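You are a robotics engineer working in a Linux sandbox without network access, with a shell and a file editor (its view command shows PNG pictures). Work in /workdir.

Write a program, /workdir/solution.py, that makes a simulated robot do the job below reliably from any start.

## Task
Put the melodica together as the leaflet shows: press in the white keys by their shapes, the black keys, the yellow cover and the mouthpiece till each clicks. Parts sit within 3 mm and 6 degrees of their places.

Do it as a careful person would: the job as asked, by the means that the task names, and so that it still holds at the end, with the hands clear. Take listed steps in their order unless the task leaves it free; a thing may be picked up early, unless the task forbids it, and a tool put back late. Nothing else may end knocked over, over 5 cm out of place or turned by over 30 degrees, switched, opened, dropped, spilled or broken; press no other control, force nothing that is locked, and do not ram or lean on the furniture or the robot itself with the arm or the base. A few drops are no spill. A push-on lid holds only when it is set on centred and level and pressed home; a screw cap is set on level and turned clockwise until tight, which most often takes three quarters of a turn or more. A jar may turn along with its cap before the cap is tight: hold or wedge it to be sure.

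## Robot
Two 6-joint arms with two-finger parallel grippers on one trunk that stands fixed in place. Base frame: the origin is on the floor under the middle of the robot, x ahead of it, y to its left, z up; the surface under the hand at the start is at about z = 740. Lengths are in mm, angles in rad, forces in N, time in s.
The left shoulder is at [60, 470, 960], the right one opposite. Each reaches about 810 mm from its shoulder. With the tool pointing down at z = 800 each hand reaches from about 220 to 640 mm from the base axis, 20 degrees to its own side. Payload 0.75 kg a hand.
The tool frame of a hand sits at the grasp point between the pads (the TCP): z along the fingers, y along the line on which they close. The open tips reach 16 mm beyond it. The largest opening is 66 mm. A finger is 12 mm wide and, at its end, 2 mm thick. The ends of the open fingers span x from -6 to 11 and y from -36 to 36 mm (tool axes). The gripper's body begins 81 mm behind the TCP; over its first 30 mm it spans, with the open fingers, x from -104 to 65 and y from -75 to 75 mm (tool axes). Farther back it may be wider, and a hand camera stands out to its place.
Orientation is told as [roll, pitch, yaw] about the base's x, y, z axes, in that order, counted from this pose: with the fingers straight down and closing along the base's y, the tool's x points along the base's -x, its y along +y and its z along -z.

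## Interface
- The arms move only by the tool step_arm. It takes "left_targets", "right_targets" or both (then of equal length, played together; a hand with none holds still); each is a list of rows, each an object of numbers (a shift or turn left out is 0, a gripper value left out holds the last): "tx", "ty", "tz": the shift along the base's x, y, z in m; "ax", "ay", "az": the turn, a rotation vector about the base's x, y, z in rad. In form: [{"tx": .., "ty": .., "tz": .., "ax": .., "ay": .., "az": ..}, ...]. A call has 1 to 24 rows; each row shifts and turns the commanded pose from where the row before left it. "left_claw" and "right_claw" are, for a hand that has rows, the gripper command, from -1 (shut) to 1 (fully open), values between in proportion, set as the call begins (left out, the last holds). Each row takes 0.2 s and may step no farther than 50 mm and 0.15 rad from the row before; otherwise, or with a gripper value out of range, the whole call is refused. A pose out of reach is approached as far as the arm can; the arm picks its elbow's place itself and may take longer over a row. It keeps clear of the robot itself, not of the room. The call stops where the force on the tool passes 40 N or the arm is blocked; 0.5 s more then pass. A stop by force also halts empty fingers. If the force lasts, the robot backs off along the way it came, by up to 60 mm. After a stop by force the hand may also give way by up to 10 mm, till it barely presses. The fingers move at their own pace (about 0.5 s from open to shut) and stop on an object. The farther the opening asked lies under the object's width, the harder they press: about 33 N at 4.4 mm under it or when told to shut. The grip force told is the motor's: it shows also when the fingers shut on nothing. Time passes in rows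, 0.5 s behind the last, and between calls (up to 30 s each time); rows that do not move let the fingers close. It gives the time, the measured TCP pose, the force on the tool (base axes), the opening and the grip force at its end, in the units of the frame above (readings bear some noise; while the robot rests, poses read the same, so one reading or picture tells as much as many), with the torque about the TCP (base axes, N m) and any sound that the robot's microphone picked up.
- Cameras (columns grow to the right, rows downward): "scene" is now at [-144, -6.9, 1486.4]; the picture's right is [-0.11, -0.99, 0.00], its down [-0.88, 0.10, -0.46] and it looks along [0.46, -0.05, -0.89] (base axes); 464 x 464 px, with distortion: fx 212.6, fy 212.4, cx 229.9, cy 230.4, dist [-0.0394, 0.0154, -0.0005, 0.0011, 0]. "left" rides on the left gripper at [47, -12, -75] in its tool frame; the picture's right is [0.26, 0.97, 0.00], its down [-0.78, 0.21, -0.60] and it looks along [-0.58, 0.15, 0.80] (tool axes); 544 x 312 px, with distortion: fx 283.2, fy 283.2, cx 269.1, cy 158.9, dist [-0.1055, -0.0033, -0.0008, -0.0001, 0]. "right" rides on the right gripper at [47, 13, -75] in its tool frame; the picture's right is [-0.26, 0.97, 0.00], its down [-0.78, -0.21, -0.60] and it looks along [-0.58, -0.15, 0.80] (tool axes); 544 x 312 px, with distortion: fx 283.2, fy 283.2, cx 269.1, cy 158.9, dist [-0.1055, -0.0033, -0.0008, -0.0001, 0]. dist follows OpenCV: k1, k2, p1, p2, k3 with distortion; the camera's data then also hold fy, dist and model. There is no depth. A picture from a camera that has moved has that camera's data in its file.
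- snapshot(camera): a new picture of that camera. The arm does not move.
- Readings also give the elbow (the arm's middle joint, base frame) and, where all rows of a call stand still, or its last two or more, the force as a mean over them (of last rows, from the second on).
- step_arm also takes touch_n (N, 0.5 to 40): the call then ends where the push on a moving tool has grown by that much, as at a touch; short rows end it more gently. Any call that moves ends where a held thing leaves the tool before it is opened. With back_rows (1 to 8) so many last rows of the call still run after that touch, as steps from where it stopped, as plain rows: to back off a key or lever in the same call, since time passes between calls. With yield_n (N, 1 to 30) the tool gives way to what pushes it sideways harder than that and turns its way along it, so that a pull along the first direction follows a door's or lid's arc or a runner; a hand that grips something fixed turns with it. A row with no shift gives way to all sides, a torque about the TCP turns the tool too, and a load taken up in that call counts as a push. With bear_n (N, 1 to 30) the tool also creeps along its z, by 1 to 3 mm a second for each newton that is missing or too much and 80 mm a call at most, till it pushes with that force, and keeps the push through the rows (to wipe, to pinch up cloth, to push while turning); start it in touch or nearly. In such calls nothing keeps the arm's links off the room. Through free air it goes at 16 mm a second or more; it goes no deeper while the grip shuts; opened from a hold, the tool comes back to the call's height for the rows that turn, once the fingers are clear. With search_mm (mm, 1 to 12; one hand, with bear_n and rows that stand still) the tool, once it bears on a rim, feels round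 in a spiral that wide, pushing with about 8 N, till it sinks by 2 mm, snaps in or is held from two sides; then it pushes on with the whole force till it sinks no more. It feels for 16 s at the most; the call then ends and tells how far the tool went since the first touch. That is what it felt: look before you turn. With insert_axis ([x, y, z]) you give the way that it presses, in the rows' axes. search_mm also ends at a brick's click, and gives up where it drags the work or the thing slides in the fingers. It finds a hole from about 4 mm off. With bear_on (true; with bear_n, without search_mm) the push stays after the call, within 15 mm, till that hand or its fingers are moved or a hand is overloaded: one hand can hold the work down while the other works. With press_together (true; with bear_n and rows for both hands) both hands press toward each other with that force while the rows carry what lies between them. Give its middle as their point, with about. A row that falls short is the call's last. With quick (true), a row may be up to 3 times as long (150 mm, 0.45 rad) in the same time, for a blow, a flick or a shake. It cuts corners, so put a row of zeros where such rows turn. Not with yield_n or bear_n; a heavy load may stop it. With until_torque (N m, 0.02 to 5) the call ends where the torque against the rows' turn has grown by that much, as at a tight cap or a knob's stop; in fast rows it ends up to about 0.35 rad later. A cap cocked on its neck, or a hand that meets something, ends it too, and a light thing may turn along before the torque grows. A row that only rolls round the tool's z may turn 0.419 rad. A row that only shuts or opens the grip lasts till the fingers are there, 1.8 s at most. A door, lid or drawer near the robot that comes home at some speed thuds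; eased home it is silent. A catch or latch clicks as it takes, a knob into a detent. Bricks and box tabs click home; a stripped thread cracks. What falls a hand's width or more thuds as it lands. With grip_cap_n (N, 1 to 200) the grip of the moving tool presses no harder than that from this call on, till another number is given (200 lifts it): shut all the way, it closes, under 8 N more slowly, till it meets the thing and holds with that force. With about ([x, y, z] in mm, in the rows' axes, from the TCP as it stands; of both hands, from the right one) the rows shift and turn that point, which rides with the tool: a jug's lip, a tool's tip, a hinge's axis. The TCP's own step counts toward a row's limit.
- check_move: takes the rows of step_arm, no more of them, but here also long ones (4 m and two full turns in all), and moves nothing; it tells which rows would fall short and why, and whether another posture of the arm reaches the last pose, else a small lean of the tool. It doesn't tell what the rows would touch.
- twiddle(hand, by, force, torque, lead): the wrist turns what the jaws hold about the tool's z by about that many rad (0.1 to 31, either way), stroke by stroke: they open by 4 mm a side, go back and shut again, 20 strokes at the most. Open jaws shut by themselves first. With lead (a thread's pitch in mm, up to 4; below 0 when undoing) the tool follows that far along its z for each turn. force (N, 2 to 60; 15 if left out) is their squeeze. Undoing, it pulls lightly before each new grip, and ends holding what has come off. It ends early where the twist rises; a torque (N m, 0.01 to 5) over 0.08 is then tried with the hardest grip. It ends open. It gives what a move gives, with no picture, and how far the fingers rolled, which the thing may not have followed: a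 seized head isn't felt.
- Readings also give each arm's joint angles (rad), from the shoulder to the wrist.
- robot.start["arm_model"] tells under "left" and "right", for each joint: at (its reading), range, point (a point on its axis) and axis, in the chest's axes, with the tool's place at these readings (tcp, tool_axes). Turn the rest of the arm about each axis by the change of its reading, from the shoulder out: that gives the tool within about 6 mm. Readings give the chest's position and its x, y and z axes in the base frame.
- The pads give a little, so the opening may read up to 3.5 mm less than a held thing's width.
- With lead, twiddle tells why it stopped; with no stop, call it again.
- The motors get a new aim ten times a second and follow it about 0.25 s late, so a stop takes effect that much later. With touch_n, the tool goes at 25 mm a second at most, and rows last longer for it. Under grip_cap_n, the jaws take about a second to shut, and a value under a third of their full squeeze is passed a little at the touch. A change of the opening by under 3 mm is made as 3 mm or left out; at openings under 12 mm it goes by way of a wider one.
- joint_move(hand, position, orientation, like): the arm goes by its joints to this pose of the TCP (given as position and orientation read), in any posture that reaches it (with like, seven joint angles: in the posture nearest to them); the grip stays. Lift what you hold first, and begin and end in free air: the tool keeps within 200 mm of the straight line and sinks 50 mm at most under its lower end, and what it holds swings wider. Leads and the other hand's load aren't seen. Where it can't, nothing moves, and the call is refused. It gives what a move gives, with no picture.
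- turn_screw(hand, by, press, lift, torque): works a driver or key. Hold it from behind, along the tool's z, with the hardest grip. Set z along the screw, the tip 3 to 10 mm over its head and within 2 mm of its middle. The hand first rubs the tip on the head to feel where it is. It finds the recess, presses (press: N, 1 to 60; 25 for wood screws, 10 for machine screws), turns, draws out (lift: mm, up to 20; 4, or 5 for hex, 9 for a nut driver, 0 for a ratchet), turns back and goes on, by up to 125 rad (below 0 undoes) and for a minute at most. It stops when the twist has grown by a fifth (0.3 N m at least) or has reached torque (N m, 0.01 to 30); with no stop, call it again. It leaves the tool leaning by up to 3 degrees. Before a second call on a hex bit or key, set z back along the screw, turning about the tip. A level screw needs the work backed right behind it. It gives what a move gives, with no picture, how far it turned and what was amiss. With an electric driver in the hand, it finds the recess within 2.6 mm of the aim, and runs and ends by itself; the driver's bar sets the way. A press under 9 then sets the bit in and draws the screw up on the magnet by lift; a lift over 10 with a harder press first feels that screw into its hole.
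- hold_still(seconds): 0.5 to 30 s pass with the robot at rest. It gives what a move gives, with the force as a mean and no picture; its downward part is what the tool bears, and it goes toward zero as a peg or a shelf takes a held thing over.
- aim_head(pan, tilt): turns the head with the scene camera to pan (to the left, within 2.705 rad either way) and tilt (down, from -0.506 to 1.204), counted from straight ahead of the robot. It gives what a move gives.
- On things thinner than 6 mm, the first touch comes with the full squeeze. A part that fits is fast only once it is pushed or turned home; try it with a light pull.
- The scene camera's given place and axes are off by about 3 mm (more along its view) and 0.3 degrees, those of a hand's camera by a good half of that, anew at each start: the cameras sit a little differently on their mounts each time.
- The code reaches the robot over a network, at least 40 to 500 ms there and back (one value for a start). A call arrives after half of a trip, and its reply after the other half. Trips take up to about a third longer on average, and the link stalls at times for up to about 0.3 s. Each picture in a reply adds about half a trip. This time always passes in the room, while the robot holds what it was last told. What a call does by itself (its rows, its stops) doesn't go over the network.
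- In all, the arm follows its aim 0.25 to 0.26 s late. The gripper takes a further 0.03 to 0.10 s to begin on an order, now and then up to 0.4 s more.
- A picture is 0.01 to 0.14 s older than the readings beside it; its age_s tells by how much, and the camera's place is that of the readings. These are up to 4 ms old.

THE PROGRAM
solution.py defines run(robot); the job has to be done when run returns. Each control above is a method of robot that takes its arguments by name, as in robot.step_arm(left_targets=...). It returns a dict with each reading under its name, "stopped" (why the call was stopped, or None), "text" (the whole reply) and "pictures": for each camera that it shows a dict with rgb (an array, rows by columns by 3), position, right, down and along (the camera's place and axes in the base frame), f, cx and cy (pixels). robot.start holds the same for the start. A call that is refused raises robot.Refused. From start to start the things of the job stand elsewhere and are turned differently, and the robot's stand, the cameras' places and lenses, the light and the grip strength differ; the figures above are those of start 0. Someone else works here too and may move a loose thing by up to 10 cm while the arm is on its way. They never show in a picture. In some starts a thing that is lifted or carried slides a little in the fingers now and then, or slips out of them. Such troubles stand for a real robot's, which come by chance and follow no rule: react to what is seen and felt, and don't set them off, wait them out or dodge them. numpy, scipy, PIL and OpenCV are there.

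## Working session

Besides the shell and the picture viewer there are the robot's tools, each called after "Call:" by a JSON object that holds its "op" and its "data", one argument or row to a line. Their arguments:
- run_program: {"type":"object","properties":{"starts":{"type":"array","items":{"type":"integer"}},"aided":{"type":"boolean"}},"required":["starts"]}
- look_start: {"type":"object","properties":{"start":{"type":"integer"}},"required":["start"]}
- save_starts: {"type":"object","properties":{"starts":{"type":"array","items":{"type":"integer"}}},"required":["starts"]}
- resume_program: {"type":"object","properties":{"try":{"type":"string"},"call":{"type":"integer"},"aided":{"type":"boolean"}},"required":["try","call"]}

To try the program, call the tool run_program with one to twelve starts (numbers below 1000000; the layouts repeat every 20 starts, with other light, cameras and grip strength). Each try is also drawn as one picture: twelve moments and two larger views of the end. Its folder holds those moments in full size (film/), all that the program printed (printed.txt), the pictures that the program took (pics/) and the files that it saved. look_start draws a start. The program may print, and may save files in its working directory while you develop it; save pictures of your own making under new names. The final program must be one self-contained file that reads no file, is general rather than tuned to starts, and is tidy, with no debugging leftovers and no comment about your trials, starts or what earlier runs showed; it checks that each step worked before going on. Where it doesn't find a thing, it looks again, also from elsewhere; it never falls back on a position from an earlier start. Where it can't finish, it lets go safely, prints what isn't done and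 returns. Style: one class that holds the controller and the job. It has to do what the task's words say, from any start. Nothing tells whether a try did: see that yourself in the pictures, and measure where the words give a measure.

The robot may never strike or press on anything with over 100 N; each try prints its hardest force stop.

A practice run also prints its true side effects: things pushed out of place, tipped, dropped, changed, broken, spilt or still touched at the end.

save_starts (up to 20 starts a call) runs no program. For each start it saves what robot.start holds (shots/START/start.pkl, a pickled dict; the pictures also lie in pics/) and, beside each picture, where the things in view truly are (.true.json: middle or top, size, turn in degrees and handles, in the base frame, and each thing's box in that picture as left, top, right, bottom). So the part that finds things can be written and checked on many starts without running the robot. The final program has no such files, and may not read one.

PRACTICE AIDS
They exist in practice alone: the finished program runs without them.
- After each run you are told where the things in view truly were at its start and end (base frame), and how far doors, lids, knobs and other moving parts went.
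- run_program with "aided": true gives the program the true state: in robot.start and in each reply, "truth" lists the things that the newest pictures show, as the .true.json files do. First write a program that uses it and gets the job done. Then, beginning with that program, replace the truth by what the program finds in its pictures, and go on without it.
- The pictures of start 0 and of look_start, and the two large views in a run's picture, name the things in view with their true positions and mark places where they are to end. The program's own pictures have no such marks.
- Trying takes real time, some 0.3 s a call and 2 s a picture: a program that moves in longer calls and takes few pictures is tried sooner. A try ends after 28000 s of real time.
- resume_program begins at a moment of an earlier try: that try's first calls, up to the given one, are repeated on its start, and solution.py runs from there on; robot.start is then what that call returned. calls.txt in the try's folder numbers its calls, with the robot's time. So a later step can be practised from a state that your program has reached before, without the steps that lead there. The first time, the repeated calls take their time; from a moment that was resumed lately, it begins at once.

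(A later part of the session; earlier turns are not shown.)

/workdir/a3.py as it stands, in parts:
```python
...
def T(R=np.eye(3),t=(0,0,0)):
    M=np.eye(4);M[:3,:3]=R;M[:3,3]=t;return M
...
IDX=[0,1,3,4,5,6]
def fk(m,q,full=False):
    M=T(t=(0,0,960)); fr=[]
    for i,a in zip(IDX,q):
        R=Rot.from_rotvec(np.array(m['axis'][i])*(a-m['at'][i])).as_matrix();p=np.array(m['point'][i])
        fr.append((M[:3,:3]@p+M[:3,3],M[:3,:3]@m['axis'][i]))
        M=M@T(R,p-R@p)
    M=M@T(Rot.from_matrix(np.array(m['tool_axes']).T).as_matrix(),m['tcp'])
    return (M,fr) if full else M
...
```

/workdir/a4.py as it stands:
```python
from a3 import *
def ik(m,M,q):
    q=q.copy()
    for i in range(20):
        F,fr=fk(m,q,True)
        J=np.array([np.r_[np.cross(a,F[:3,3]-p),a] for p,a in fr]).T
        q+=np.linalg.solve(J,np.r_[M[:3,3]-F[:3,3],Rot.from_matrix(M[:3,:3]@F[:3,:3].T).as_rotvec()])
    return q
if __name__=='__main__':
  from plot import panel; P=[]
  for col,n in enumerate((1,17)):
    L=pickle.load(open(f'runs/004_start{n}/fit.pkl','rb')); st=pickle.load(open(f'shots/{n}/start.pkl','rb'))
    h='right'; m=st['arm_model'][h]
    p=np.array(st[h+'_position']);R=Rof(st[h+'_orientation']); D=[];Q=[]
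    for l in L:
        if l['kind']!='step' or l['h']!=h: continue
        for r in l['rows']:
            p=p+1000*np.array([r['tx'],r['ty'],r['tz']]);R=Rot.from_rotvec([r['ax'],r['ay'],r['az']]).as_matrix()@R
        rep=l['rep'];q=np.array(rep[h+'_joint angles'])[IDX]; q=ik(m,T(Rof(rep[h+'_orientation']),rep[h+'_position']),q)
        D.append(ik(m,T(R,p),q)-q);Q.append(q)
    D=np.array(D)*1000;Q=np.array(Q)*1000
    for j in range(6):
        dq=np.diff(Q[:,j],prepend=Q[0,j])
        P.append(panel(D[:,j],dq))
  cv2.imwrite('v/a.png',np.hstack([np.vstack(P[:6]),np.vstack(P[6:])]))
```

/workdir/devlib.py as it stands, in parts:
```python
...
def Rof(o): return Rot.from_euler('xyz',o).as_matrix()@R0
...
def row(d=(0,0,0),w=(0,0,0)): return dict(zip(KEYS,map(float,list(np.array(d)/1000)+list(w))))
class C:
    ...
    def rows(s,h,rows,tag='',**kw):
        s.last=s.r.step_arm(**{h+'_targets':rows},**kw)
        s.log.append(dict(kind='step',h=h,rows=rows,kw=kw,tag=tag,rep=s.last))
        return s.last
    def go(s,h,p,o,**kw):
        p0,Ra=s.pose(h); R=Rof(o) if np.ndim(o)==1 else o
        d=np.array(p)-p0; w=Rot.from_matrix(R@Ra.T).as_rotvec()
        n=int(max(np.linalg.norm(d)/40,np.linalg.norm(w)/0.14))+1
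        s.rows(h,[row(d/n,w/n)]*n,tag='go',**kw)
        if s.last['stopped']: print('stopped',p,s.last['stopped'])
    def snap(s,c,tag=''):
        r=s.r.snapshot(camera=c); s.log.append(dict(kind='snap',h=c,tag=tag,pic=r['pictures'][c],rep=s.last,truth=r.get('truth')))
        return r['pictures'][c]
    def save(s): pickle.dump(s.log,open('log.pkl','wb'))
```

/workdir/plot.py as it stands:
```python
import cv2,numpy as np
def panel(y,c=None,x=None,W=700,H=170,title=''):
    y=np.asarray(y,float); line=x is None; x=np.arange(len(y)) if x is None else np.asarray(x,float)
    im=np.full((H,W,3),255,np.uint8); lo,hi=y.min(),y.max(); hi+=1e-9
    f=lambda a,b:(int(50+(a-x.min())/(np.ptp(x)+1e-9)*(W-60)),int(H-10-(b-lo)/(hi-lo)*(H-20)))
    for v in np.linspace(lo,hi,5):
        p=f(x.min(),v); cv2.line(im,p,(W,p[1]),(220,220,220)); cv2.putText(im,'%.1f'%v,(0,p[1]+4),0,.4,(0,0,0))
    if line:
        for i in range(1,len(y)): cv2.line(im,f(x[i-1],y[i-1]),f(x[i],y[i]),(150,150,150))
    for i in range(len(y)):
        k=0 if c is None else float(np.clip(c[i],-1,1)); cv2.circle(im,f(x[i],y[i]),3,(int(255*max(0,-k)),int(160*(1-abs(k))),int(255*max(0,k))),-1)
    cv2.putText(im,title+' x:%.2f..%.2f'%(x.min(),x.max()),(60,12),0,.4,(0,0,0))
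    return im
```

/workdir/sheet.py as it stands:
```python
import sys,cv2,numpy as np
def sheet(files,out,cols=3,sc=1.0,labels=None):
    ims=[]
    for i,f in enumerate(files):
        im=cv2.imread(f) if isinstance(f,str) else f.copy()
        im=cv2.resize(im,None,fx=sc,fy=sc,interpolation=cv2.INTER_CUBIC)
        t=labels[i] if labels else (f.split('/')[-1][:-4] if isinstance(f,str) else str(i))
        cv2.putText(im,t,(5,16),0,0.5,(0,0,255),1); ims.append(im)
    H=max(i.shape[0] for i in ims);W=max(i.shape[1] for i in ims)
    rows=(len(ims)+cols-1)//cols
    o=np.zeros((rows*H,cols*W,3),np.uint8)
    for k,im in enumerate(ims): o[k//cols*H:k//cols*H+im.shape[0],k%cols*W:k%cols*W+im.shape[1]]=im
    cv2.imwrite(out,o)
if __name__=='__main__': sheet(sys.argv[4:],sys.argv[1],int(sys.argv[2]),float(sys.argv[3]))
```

View /workdir/v/a.png

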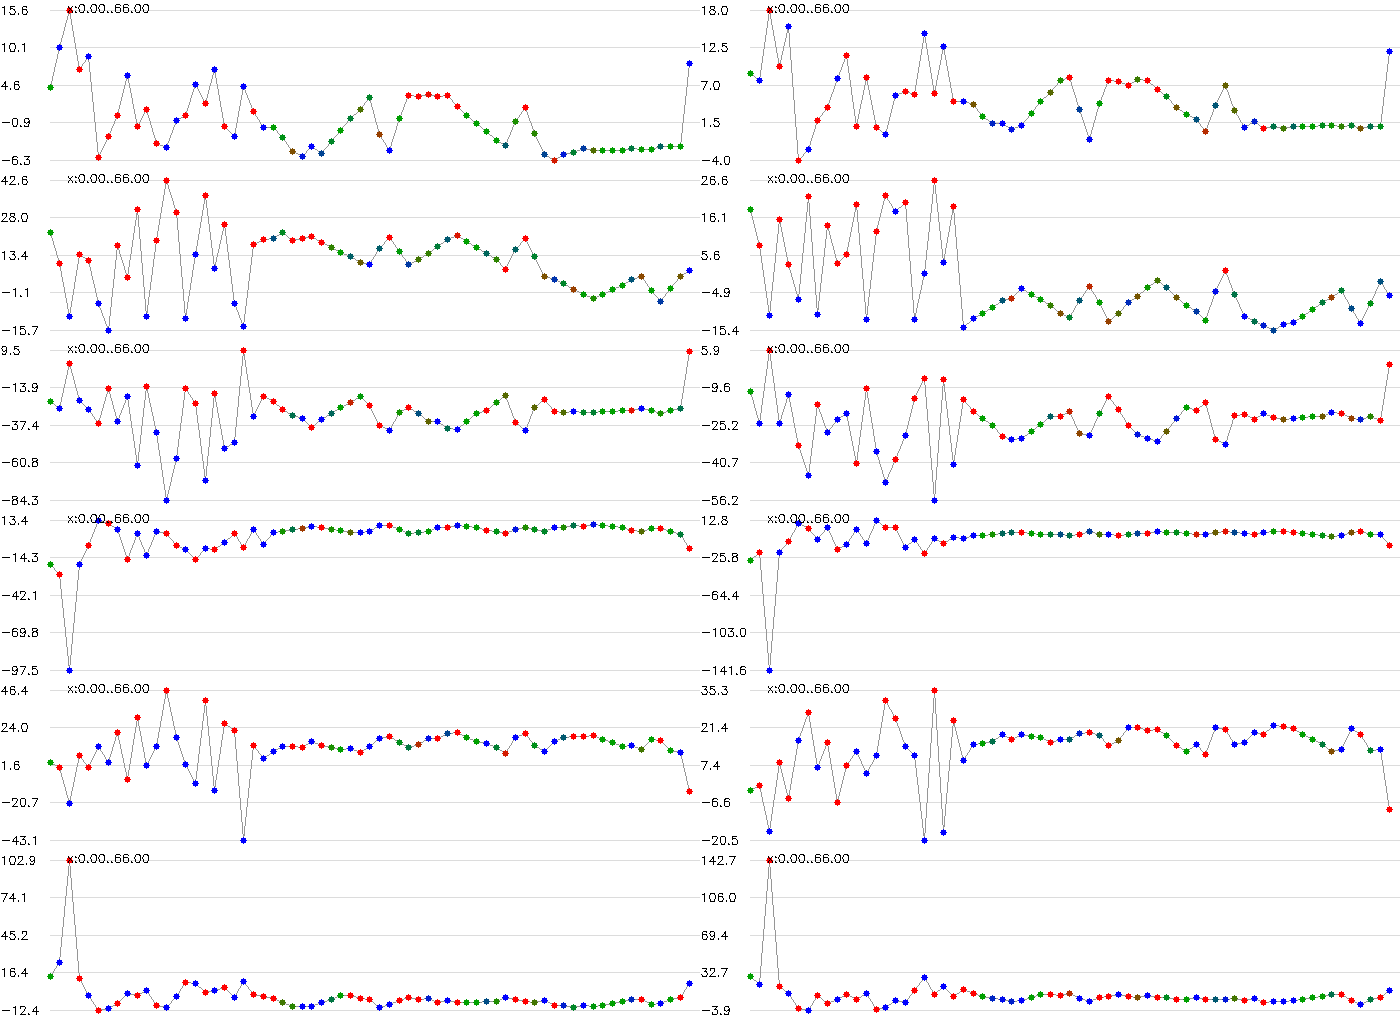

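```bash
cd /workdir; cat > solution.py <<'E'
import sys; sys.path.insert(0,'/workdir')
from devlib import *
from a4 import fk,ik,T,IDX
def run(robot):
    c=C(robot); h='right'; m=robot.start['arm_model'][h]
    c.go('left',[420,120,1010],[-0.0,-0.93,-1.57-.2])
    for yaw in np.radians([0,-45,-90,45,90,135,180]):
        c.go('right',[420,-130,920],[0,0,yaw]); c.rows(h,[row()]*2); c.snap('left','grip')
    c.go('left',[420,20,960],[-0.0,-0.93,-1.57-.2])
    for yaw in np.radians([180,135,90,45,0,-45,-90]):
        c.go('right',[420,-130,920],[0,0,yaw]); c.rows(h,[row()]*2); c.snap('left','grip')
    c.rows(h,[row()]*3,right_claw=-1); c.snap('left','grip')
    c.go('left',[300,450,950],[0,0,0])
    c.go(h,[400,-100,860],[0,-.2,0])
    for i in range(5):
        r=robot.hold_still(seconds=1); print(r['right_position'],r['right_orientation'],r['right_ft_force'],r['right_wrist_torque'])
    q=np.array(c.last[h+'_joint angles'])[IDX]
    def dq(d,n=1,tag='dq'):
        nonlocal q
        A=fk(m,q);q=q+d;B=fk(m,q)
        c.rows(h,[row((B[:3,3]-A[:3,3]),Rot.from_matrix(B[:3,:3]@A[:3,:3].T).as_rotvec())]+[row()]*(n-1),tag)
    for s in [1]*12+[0]*3+[-1]*16+[0]*3+[1]*16: dq(s*np.array([2,3,-3,2,2,2])*.001)
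    rng=np.random.default_rng(0)
    for i in range(60): dq(rng.normal(size=6)*np.array([6,10,10,6,6,6])*.001,2,'rand')
    for hh,sg in(('right',-1),('left',1)):
        c.go(hh,[500,-560 if sg<0 else 470,850] if sg<0 else [290,480,830],[0,0.6,0] if sg<0 else [0,.5,0.])
        for cl in (1,.5,0,-.4,-.7,-1):
            c.rows(hh,[row()]*3,**{hh+'_claw':cl}); c.snap(hh,'fing'); print(cl,c.last[hh+'_width'],c.last[hh+'_finger_force'])
    c.save()
E
```

```text
(no output)
```

Call:
{"op": "run_program", "data": {
  "starts": [1],
  "aided": true
}}

```text
start 1: the program ran to its end; ended at 222 s after 189 calls; force stops 0; side effects: none; picture: runs/005_start1/film.png
truly, at the start (base frame, mm): melodica body middle [453.0, -18.0, 758.0], turned -90.0 degrees; white melodica key middle [329.0, -365.0, 758.0], turned -91.0 degrees; white melodica key middle [417.0, -183.0, 750.0], turned -90.0 degrees; white melodica key middle [470.0, -321.0, 758.0], turned -91.0 degrees; white melodica key middle [335.0, -430.0, 758.0], turned -95.0 degrees; white melodica key middle [330.0, -275.0, 758.0], turned -91.0 degrees; white melodica key middle [469.0, -366.0, 758.0], turned -91.0 degrees; white melodica key middle [471.0, -231.0, 758.0], turned -91.0 degrees; white melodica key middle [330.0, -320.0, 758.0], turned -91.0 degrees; white melodica key middle [620.0, -394.0, 750.0], turned 146.0 degrees; white melodica key middle [470.0, -276.0, 758.0], turned -91.0 degrees; black melodica key middle [428.0, 423.0, 763.0], turned -95.0 degrees; black melodica key middle [424.0, 378.0, 763.0], turned -95.0 degrees; black melodica key middle [420.0, 334.0, 763.0], turned -95.0 degrees; black melodica key middle [435.0, 196.0, 745.0], turned 5.0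 degrees; black melodica key middle [557.0, 439.0, 749.0], turned 84.0 degrees
truly, at the end (base frame, mm): melodica body middle [453.0, -18.0, 758.0], turned -90.0 degrees; white melodica key middle [329.0, -365.0, 758.0], turned -91.0 degrees; white melodica key middle [417.0, -183.0, 750.0], turned -90.0 degrees; white melodica key middle [470.0, -321.0, 758.0], turned -91.0 degrees; white melodica key middle [335.0, -430.0, 758.0], turned -95.0 degrees; white melodica key middle [330.0, -275.0, 758.0], turned -91.0 degrees; white melodica key middle [469.0, -366.0, 758.0], turned -91.0 degrees; white melodica key middle [471.0, -231.0, 758.0], turned -91.0 degrees; white melodica key middle [330.0, -320.0, 758.0], turned -91.0 degrees; white melodica key middle [620.0, -394.0, 750.0], turned 146.0 degrees; white melodica key middle [470.0, -276.0, 758.0], turned -91.0 degrees; black melodica key middle [428.0, 423.0, 763.0], turned -95.0 degrees; black melodica key middle [424.0, 378.0, 763.0], turned -95.0 degrees; black melodica key middle [420.0, 334.0, 763.0], turned -95.0 degrees; black melodica key middle [435.0, 196.0, 745.0], turned 5.0 degrees; black melodica key middle [557.0, 439.0, 749.0], turned 84.0 degrees
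[401.5, -103.0, 861.9] [-0.002, -0.18, -0.003] [0.2, -0.5, 3.8] [-0.32, 0.11, -0.02]
[401.5, -103.0, 861.9] [-0.002, -0.18, -0.003] [-0.7, -0.5, 3.0] [-0.35, 0.15, 0.01]
[401.5, -103.0, 861.9] [-0.002, -0.18, -0.003] [-0.8, -0.2, 3.6] [-0.35, 0.15, -0.06]
[401.5, -103.0, 861.9] [-0.002, -0.18, -0.003] [-0.5, -0.4, 4.3] [-0.3, 0.13, -0.02]
[401.5, -103.0, 861.9] [-0.002, -0.18, -0.003] [-0.8, -0.3, 2.6] [-0.29, 0.16, -0.05]
1 66.0 0.1
0.5 49.9 0.1
0 32.9 0.2
-0.4 20.0 0.1
-0.7 9.9 0.1
-1 0.0 25.9
1 66.0 0.0
0.5 49.9 0.0
0 32.9 0.1
-0.4 20.0 0.0
-0.7 9.9 0.1
-1 0.0 25.3
```

```bash
cd /workdir; cat > a5.py <<'E'
from a4 import *
from plot import panel
from sheet import sheet
L=pickle.load(open('runs/005_start1/log.pkl','rb')); st=pickle.load(open('shots/1/start.pkl','rb'))
G=[l['pic']['rgb'][::-1,::-1,::-1] for l in L if l['tag']=='grip']
F=[l['pic']['rgb'][:,:,::-1] for l in L if l['tag']=='fing']
sheet([G[i] for i in (0,2,4,6,7,9,11,14)]+[F[i] for i in (2,4,5,9)],'v/b.jpg',3,1.1)
h='right'; m=st['arm_model'][h]
p=np.array(st[h+'_position']);R=Rof(st[h+'_orientation']); D=[];Q=[];TQ=[]
for l in L:
    if l['kind']!='step' or l['h']!=h: continue
    for r in l['rows']:
        p=p+1000*np.array([r['tx'],r['ty'],r['tz']]);R=Rot.from_rotvec([r['ax'],r['ay'],r['az']]).as_matrix()@R
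    if l['tag'] not in('dq','rand'): continue
    rep=l['rep'];q=np.array(rep[h+'_joint angles'])[IDX]; q=ik(m,T(Rof(rep[h+'_orientation']),rep[h+'_position']),q)
    F,fr=fk(m,q,True); J=np.array([np.r_[np.cross(a,F[:3,3]-p_)/1000,a] for p_,a in fr]).T
    TQ.append(-J.T@np.r_[rep[h+'_ft_force'],rep[h+'_wrist_torque']])
    D.append(ik(m,T(R,p),q)-q);Q.append(q)
D=np.array(D)*1000;Q=np.array(Q)*1000;TQ=np.array(TQ);P=[]
pickle.dump((D,Q,TQ),open('hyst.pkl','wb'))
for j in range(6):
    dq=np.diff(Q[:,j],prepend=Q[0,j])
    P.append(np.hstack([panel(D[:,j],dq,W=600),panel(Q[:50,j]-Q[0,j],dq,W=350),panel(D[50:,j],dq[50:],dq[50:],W=300),panel(TQ[:,j],dq,D[:,j],W=300)]))
cv2.imwrite('v/a.png',np.vstack(P))
E
python3 a5.py
```

```text
(no output)
```

View /workdir/v/a.png

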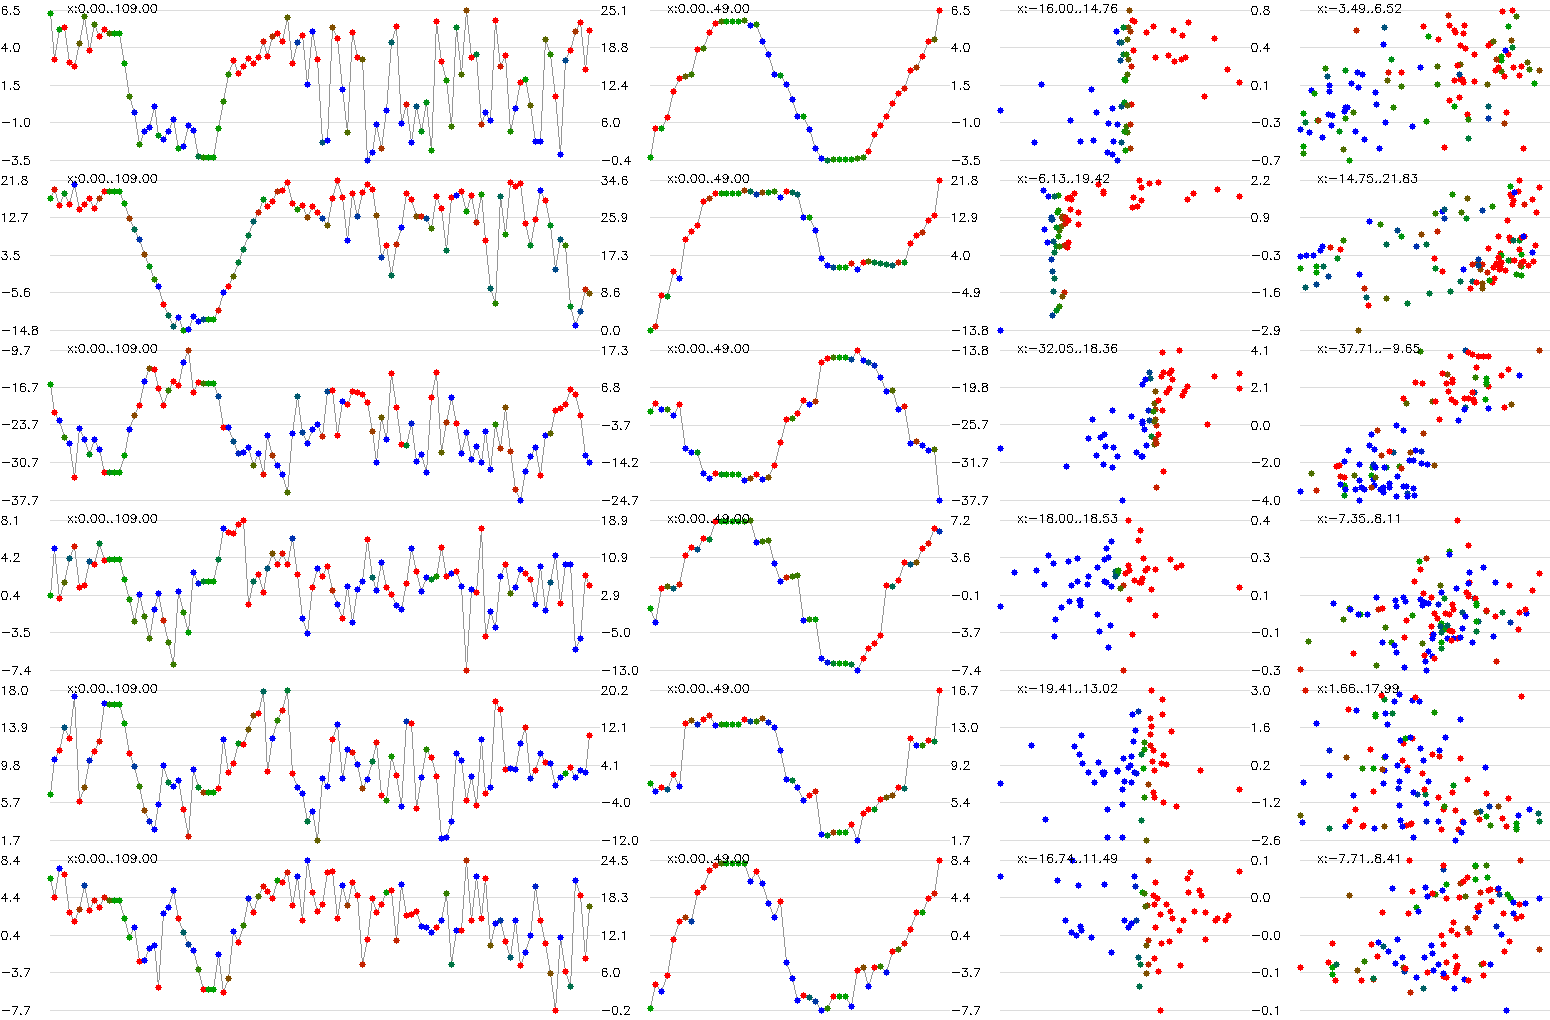

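View /workdir/v/b.jpg

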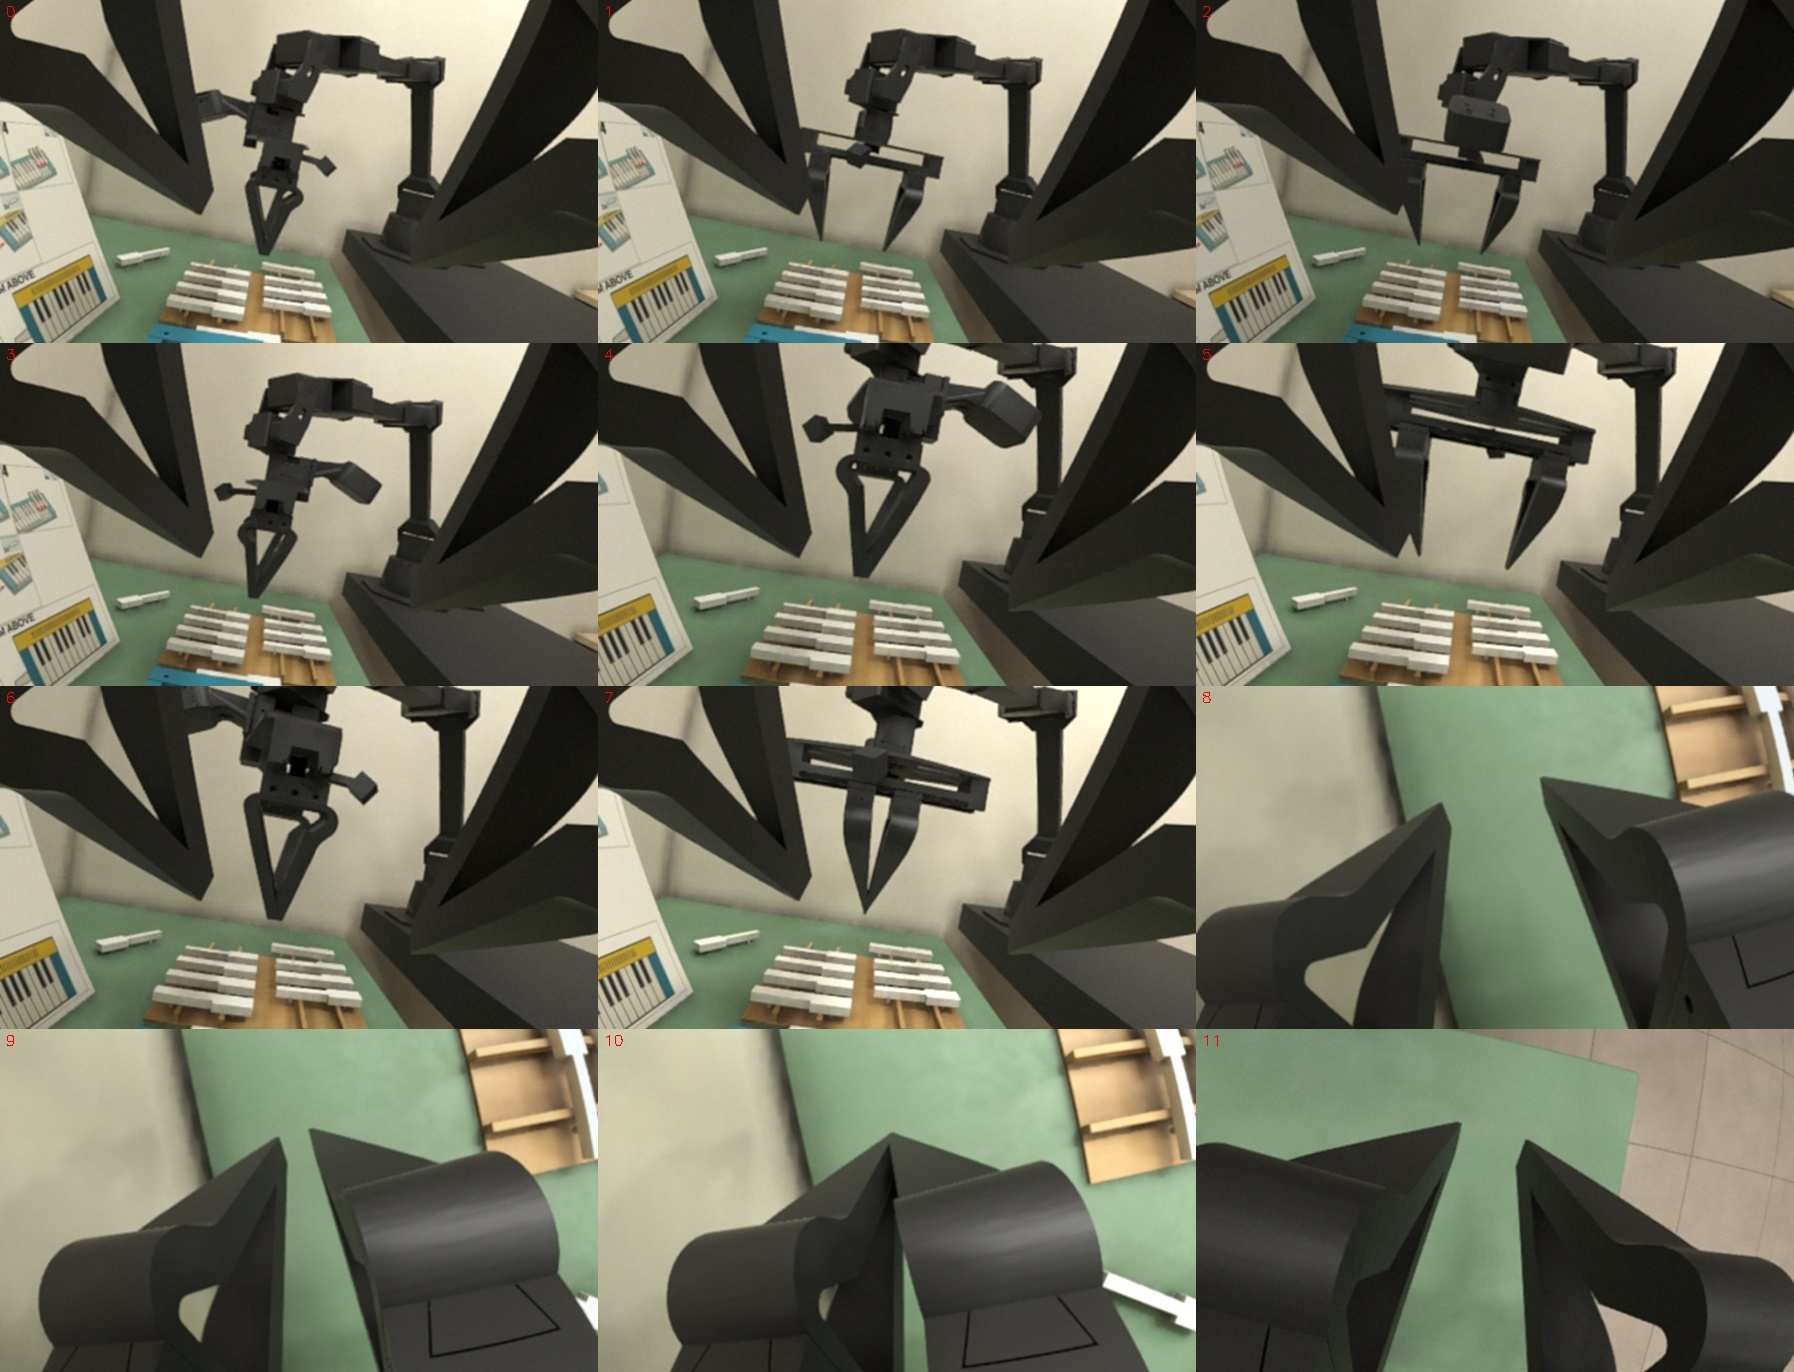

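```bash
cd /workdir; cat > a6.py <<'E'
from a4 import *
D,Q,TQ=pickle.load(open('hyst.pkl','rb')); C=D+Q
L=pickle.load(open('runs/005_start1/log.pkl','rb')); st=pickle.load(open('shots/1/start.pkl','rb')); m=st['arm_model']['right']
LL=[l for l in L if l['tag'] in('dq','rand')]
QR=np.array([np.array(l['rep']['right_joint angles'])[IDX]*1000 for l in LL])
print('ik-read',(Q-QR).std(0))
print(np.c_[(C-C[0])[:26,[0,4]],(Q-Q[0])[:26,[0,1,2,3,4,5]],(QR-QR[0])[:26]].round(1))
from scipy.optimize import least_squares
Rs=[]
for j in range(6):
    f=lambda p:np.clip(Q[:-1,j],C[1:,j]-p[0]-p[1],C[1:,j]-p[0]+p[1])-Q[1:,j]
    r=least_squares(f,[D[:,j].mean(),D[:,j].std()/2]); print(j,r.x,r.fun.std()); Rs.append(r.fun)
Rs=np.array(Rs).T; print(np.corrcoef(Rs.T))
F,fr=fk(m,Q[0]/1000,True); J=np.array([np.r_[np.cross(a,F[:3,3]-p_)/1000,a] for p_,a in fr]).T
print((Rs@J.T).std(0)); print(J)
W=np.array([np.r_[l['rep']['right_ft_force'],l['rep']['right_wrist_torque']] for l in LL])
for sg in(1,-1):
    t=(W*[1,1,1,sg,sg,sg])@J; print([np.corrcoef(t[:,j],D[:,j])[0,1].round(2) for j in range(6)])
A=np.c_[W,np.ones(len(W))]; x=np.linalg.lstsq(A,D,rcond=None)[0]; print((A@x-D).std(0),D.std(0))
E
python3 a6.py
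```

```text
ik-read [0.69 0.7  0.86 0.99 1.13 1.19]
[[  0.    0.    0.    0.    0.    0.    0.    0.    0.    0.    0.    0.    0.    0. ]
 [  2.    2.    5.1   0.9   2.3  -2.9  -1.7   4.    3.    1.    0.    0.    0.    0. ]
 [  4.    4.1   5.    7.9   0.6   4.4  -0.7   2.9   3.    8.    0.    5.    0.    2. ]
 [  5.9   6.1   6.9   7.8   0.8   4.7  -1.2   5.5   5.    8.    0.    5.    0.    5. ]
 [  7.9   8.2  11.2  13.6  -1.1   4.3   2.1  11.5  10.   14.   -2.    5.    2.    9. ]
 [  9.9  10.2  13.5  11.8   2.    5.1  -0.4  14.4  12.   14.   -2.    5.    2.   12. ]
 [ 11.9  12.2  13.9  20.9 -10.2  11.3  13.   15.1  12.   20.  -12.   12.   16.   14. ]
 [ 13.9  14.3  14.1  22.6 -11.3  13.2  13.5  14.4  14.   22.  -12.   14.   16.   14. ]
 [ 15.9  16.3  18.4  24.2 -11.4  12.6  12.7  19.1  17.   24.  -12.   14.   14.   18. ]
 [ 17.8  18.4  18.6  29.6 -17.3  15.   13.7  20.   17.   29.  -19.   17.   14.   18. ]
 [ 19.8  20.4  21.3  30.3 -18.5  14.8  14.6  22.7  19.   29.  -19.   17.   14.   19. ]
 [ 21.8  22.5  22.9  31.5 -17.3  18.6  12.6  23.6  23.   31.  -19.   19.   14.   23. ]
 [ 21.8  22.5  23.2  31.6 -17.4  18.6  12.7  23.9  23.   31.  -19.   21.   14.   23. ]
 [ 21.8  22.5  23.2  31.6 -17.4  18.6  12.7  23.9  23.   31.  -19.   21.   14.   23. ]
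 [ 21.8  22.5  23.2  31.6 -17.4  18.6  12.7  23.9  23.   31.  -19.   21.   14.   23. ]
 [ 19.8  20.4  23.2  31.6 -17.4  18.6  12.7  23.9  23.   31.  -19.   21.   14.   23. ]
 [ 17.8  18.4  23.4  32.2 -19.3  18.7  13.9  23.9  23.   31.  -19.   21.   14.   23. ]
 [ 15.9  16.3  22.5  31.9 -18.7  18.9  13.3  20.9  21.   31.  -19.   21.   14.   19. ]
 [ 13.9  14.3  22.6  31.2 -17.6  14.1  13.5  22.6  21.   31.  -19.   16.   16.   19. ]
 [ 11.9  12.2  19.8  31.7 -18.9  14.3  14.   20.6  19.   31.  -19.   16.   16.   19. ]
 [  9.9  10.2  17.6  31.7 -18.4  14.6  13.2  17.3  16.   31.  -19.   16.   16.   16. ]
 [  7.9   8.2  14.2  31.8 -15.1   9.6  12.   15.1  12.   31.  -16.   10.   12.   14. ]
 [  5.9   6.1  14.1  30.6  -8.4   5.8   7.2  17.6  12.   31.  -10.    7.    9.   16. ]
 [  4.    4.1  12.4  31.9  -2.1   6.6   1.    7.6  10.   31.   -3.    7.    2.    7. ]
 [  2.    2.    9.9  31.6  -1.9   6.9   0.7   5.    9.   31.   -3.    7.    2.    4. ]
 [ -0.    0.    7.1  31.2  -0.4   7.1  -0.8   1.3   7.   31.   -3.    7.    2.    0. ]]
0 [1.21 3.04] 1.1251052023318944
1 [ 2.46 15.73] 1.3260318611280666
2 [-23.64   6.67] 2.653887666759984
3 [1.25 2.24] 2.3095754957584664
4 [10.21  3.43] 2.5515203226892282
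5 [1.52 2.75] 2.639961776888356
[[ 1.   -0.14  0.12 -0.52 -0.11  0.59]
 [-0.14  1.   -0.7   0.26  0.6  -0.17]
 [ 0.12 -0.7   1.   -0.27 -0.7   0.13]
 [-0.52  0.26 -0.27  1.    0.11 -0.55]
 [-0.11  0.6  -0.7   0.11  1.   -0.06]
 [ 0.59 -0.17  0.13 -0.55 -0.06  1.  ]]
[0.48 0.58 0.56 2.15 2.03 2.01]
[[-0.37 -0.06 -0.21 -0.14 -0.11  0.  ]
 [ 0.34 -0.08 -0.25  0.1  -0.16 -0.  ]
 [ 0.   -0.5  -0.29 -0.03 -0.02  0.  ]
 [ 0.   -0.77 -0.77  0.58 -0.8   0.18]
 [ 0.    0.64  0.64  0.7   0.58 -0.  ]
 [ 1.    0.   -0.   -0.42 -0.15 -0.98]]
[np.float64(-0.49), np.float64(-0.51), np.float64(-0.81), np.float64(-0.34), np.float64(0.31), np.float64(-0.39)]
[np.float64(-0.51), np.float64(-0.31), np.float64(-0.76), np.float64(0.18), np.float64(0.39), np.float64(0.39)]
[2.49 2.52 3.15 2.63 3.26 3.03] [ 3.   10.86  6.15  3.01  3.78  3.56]
```

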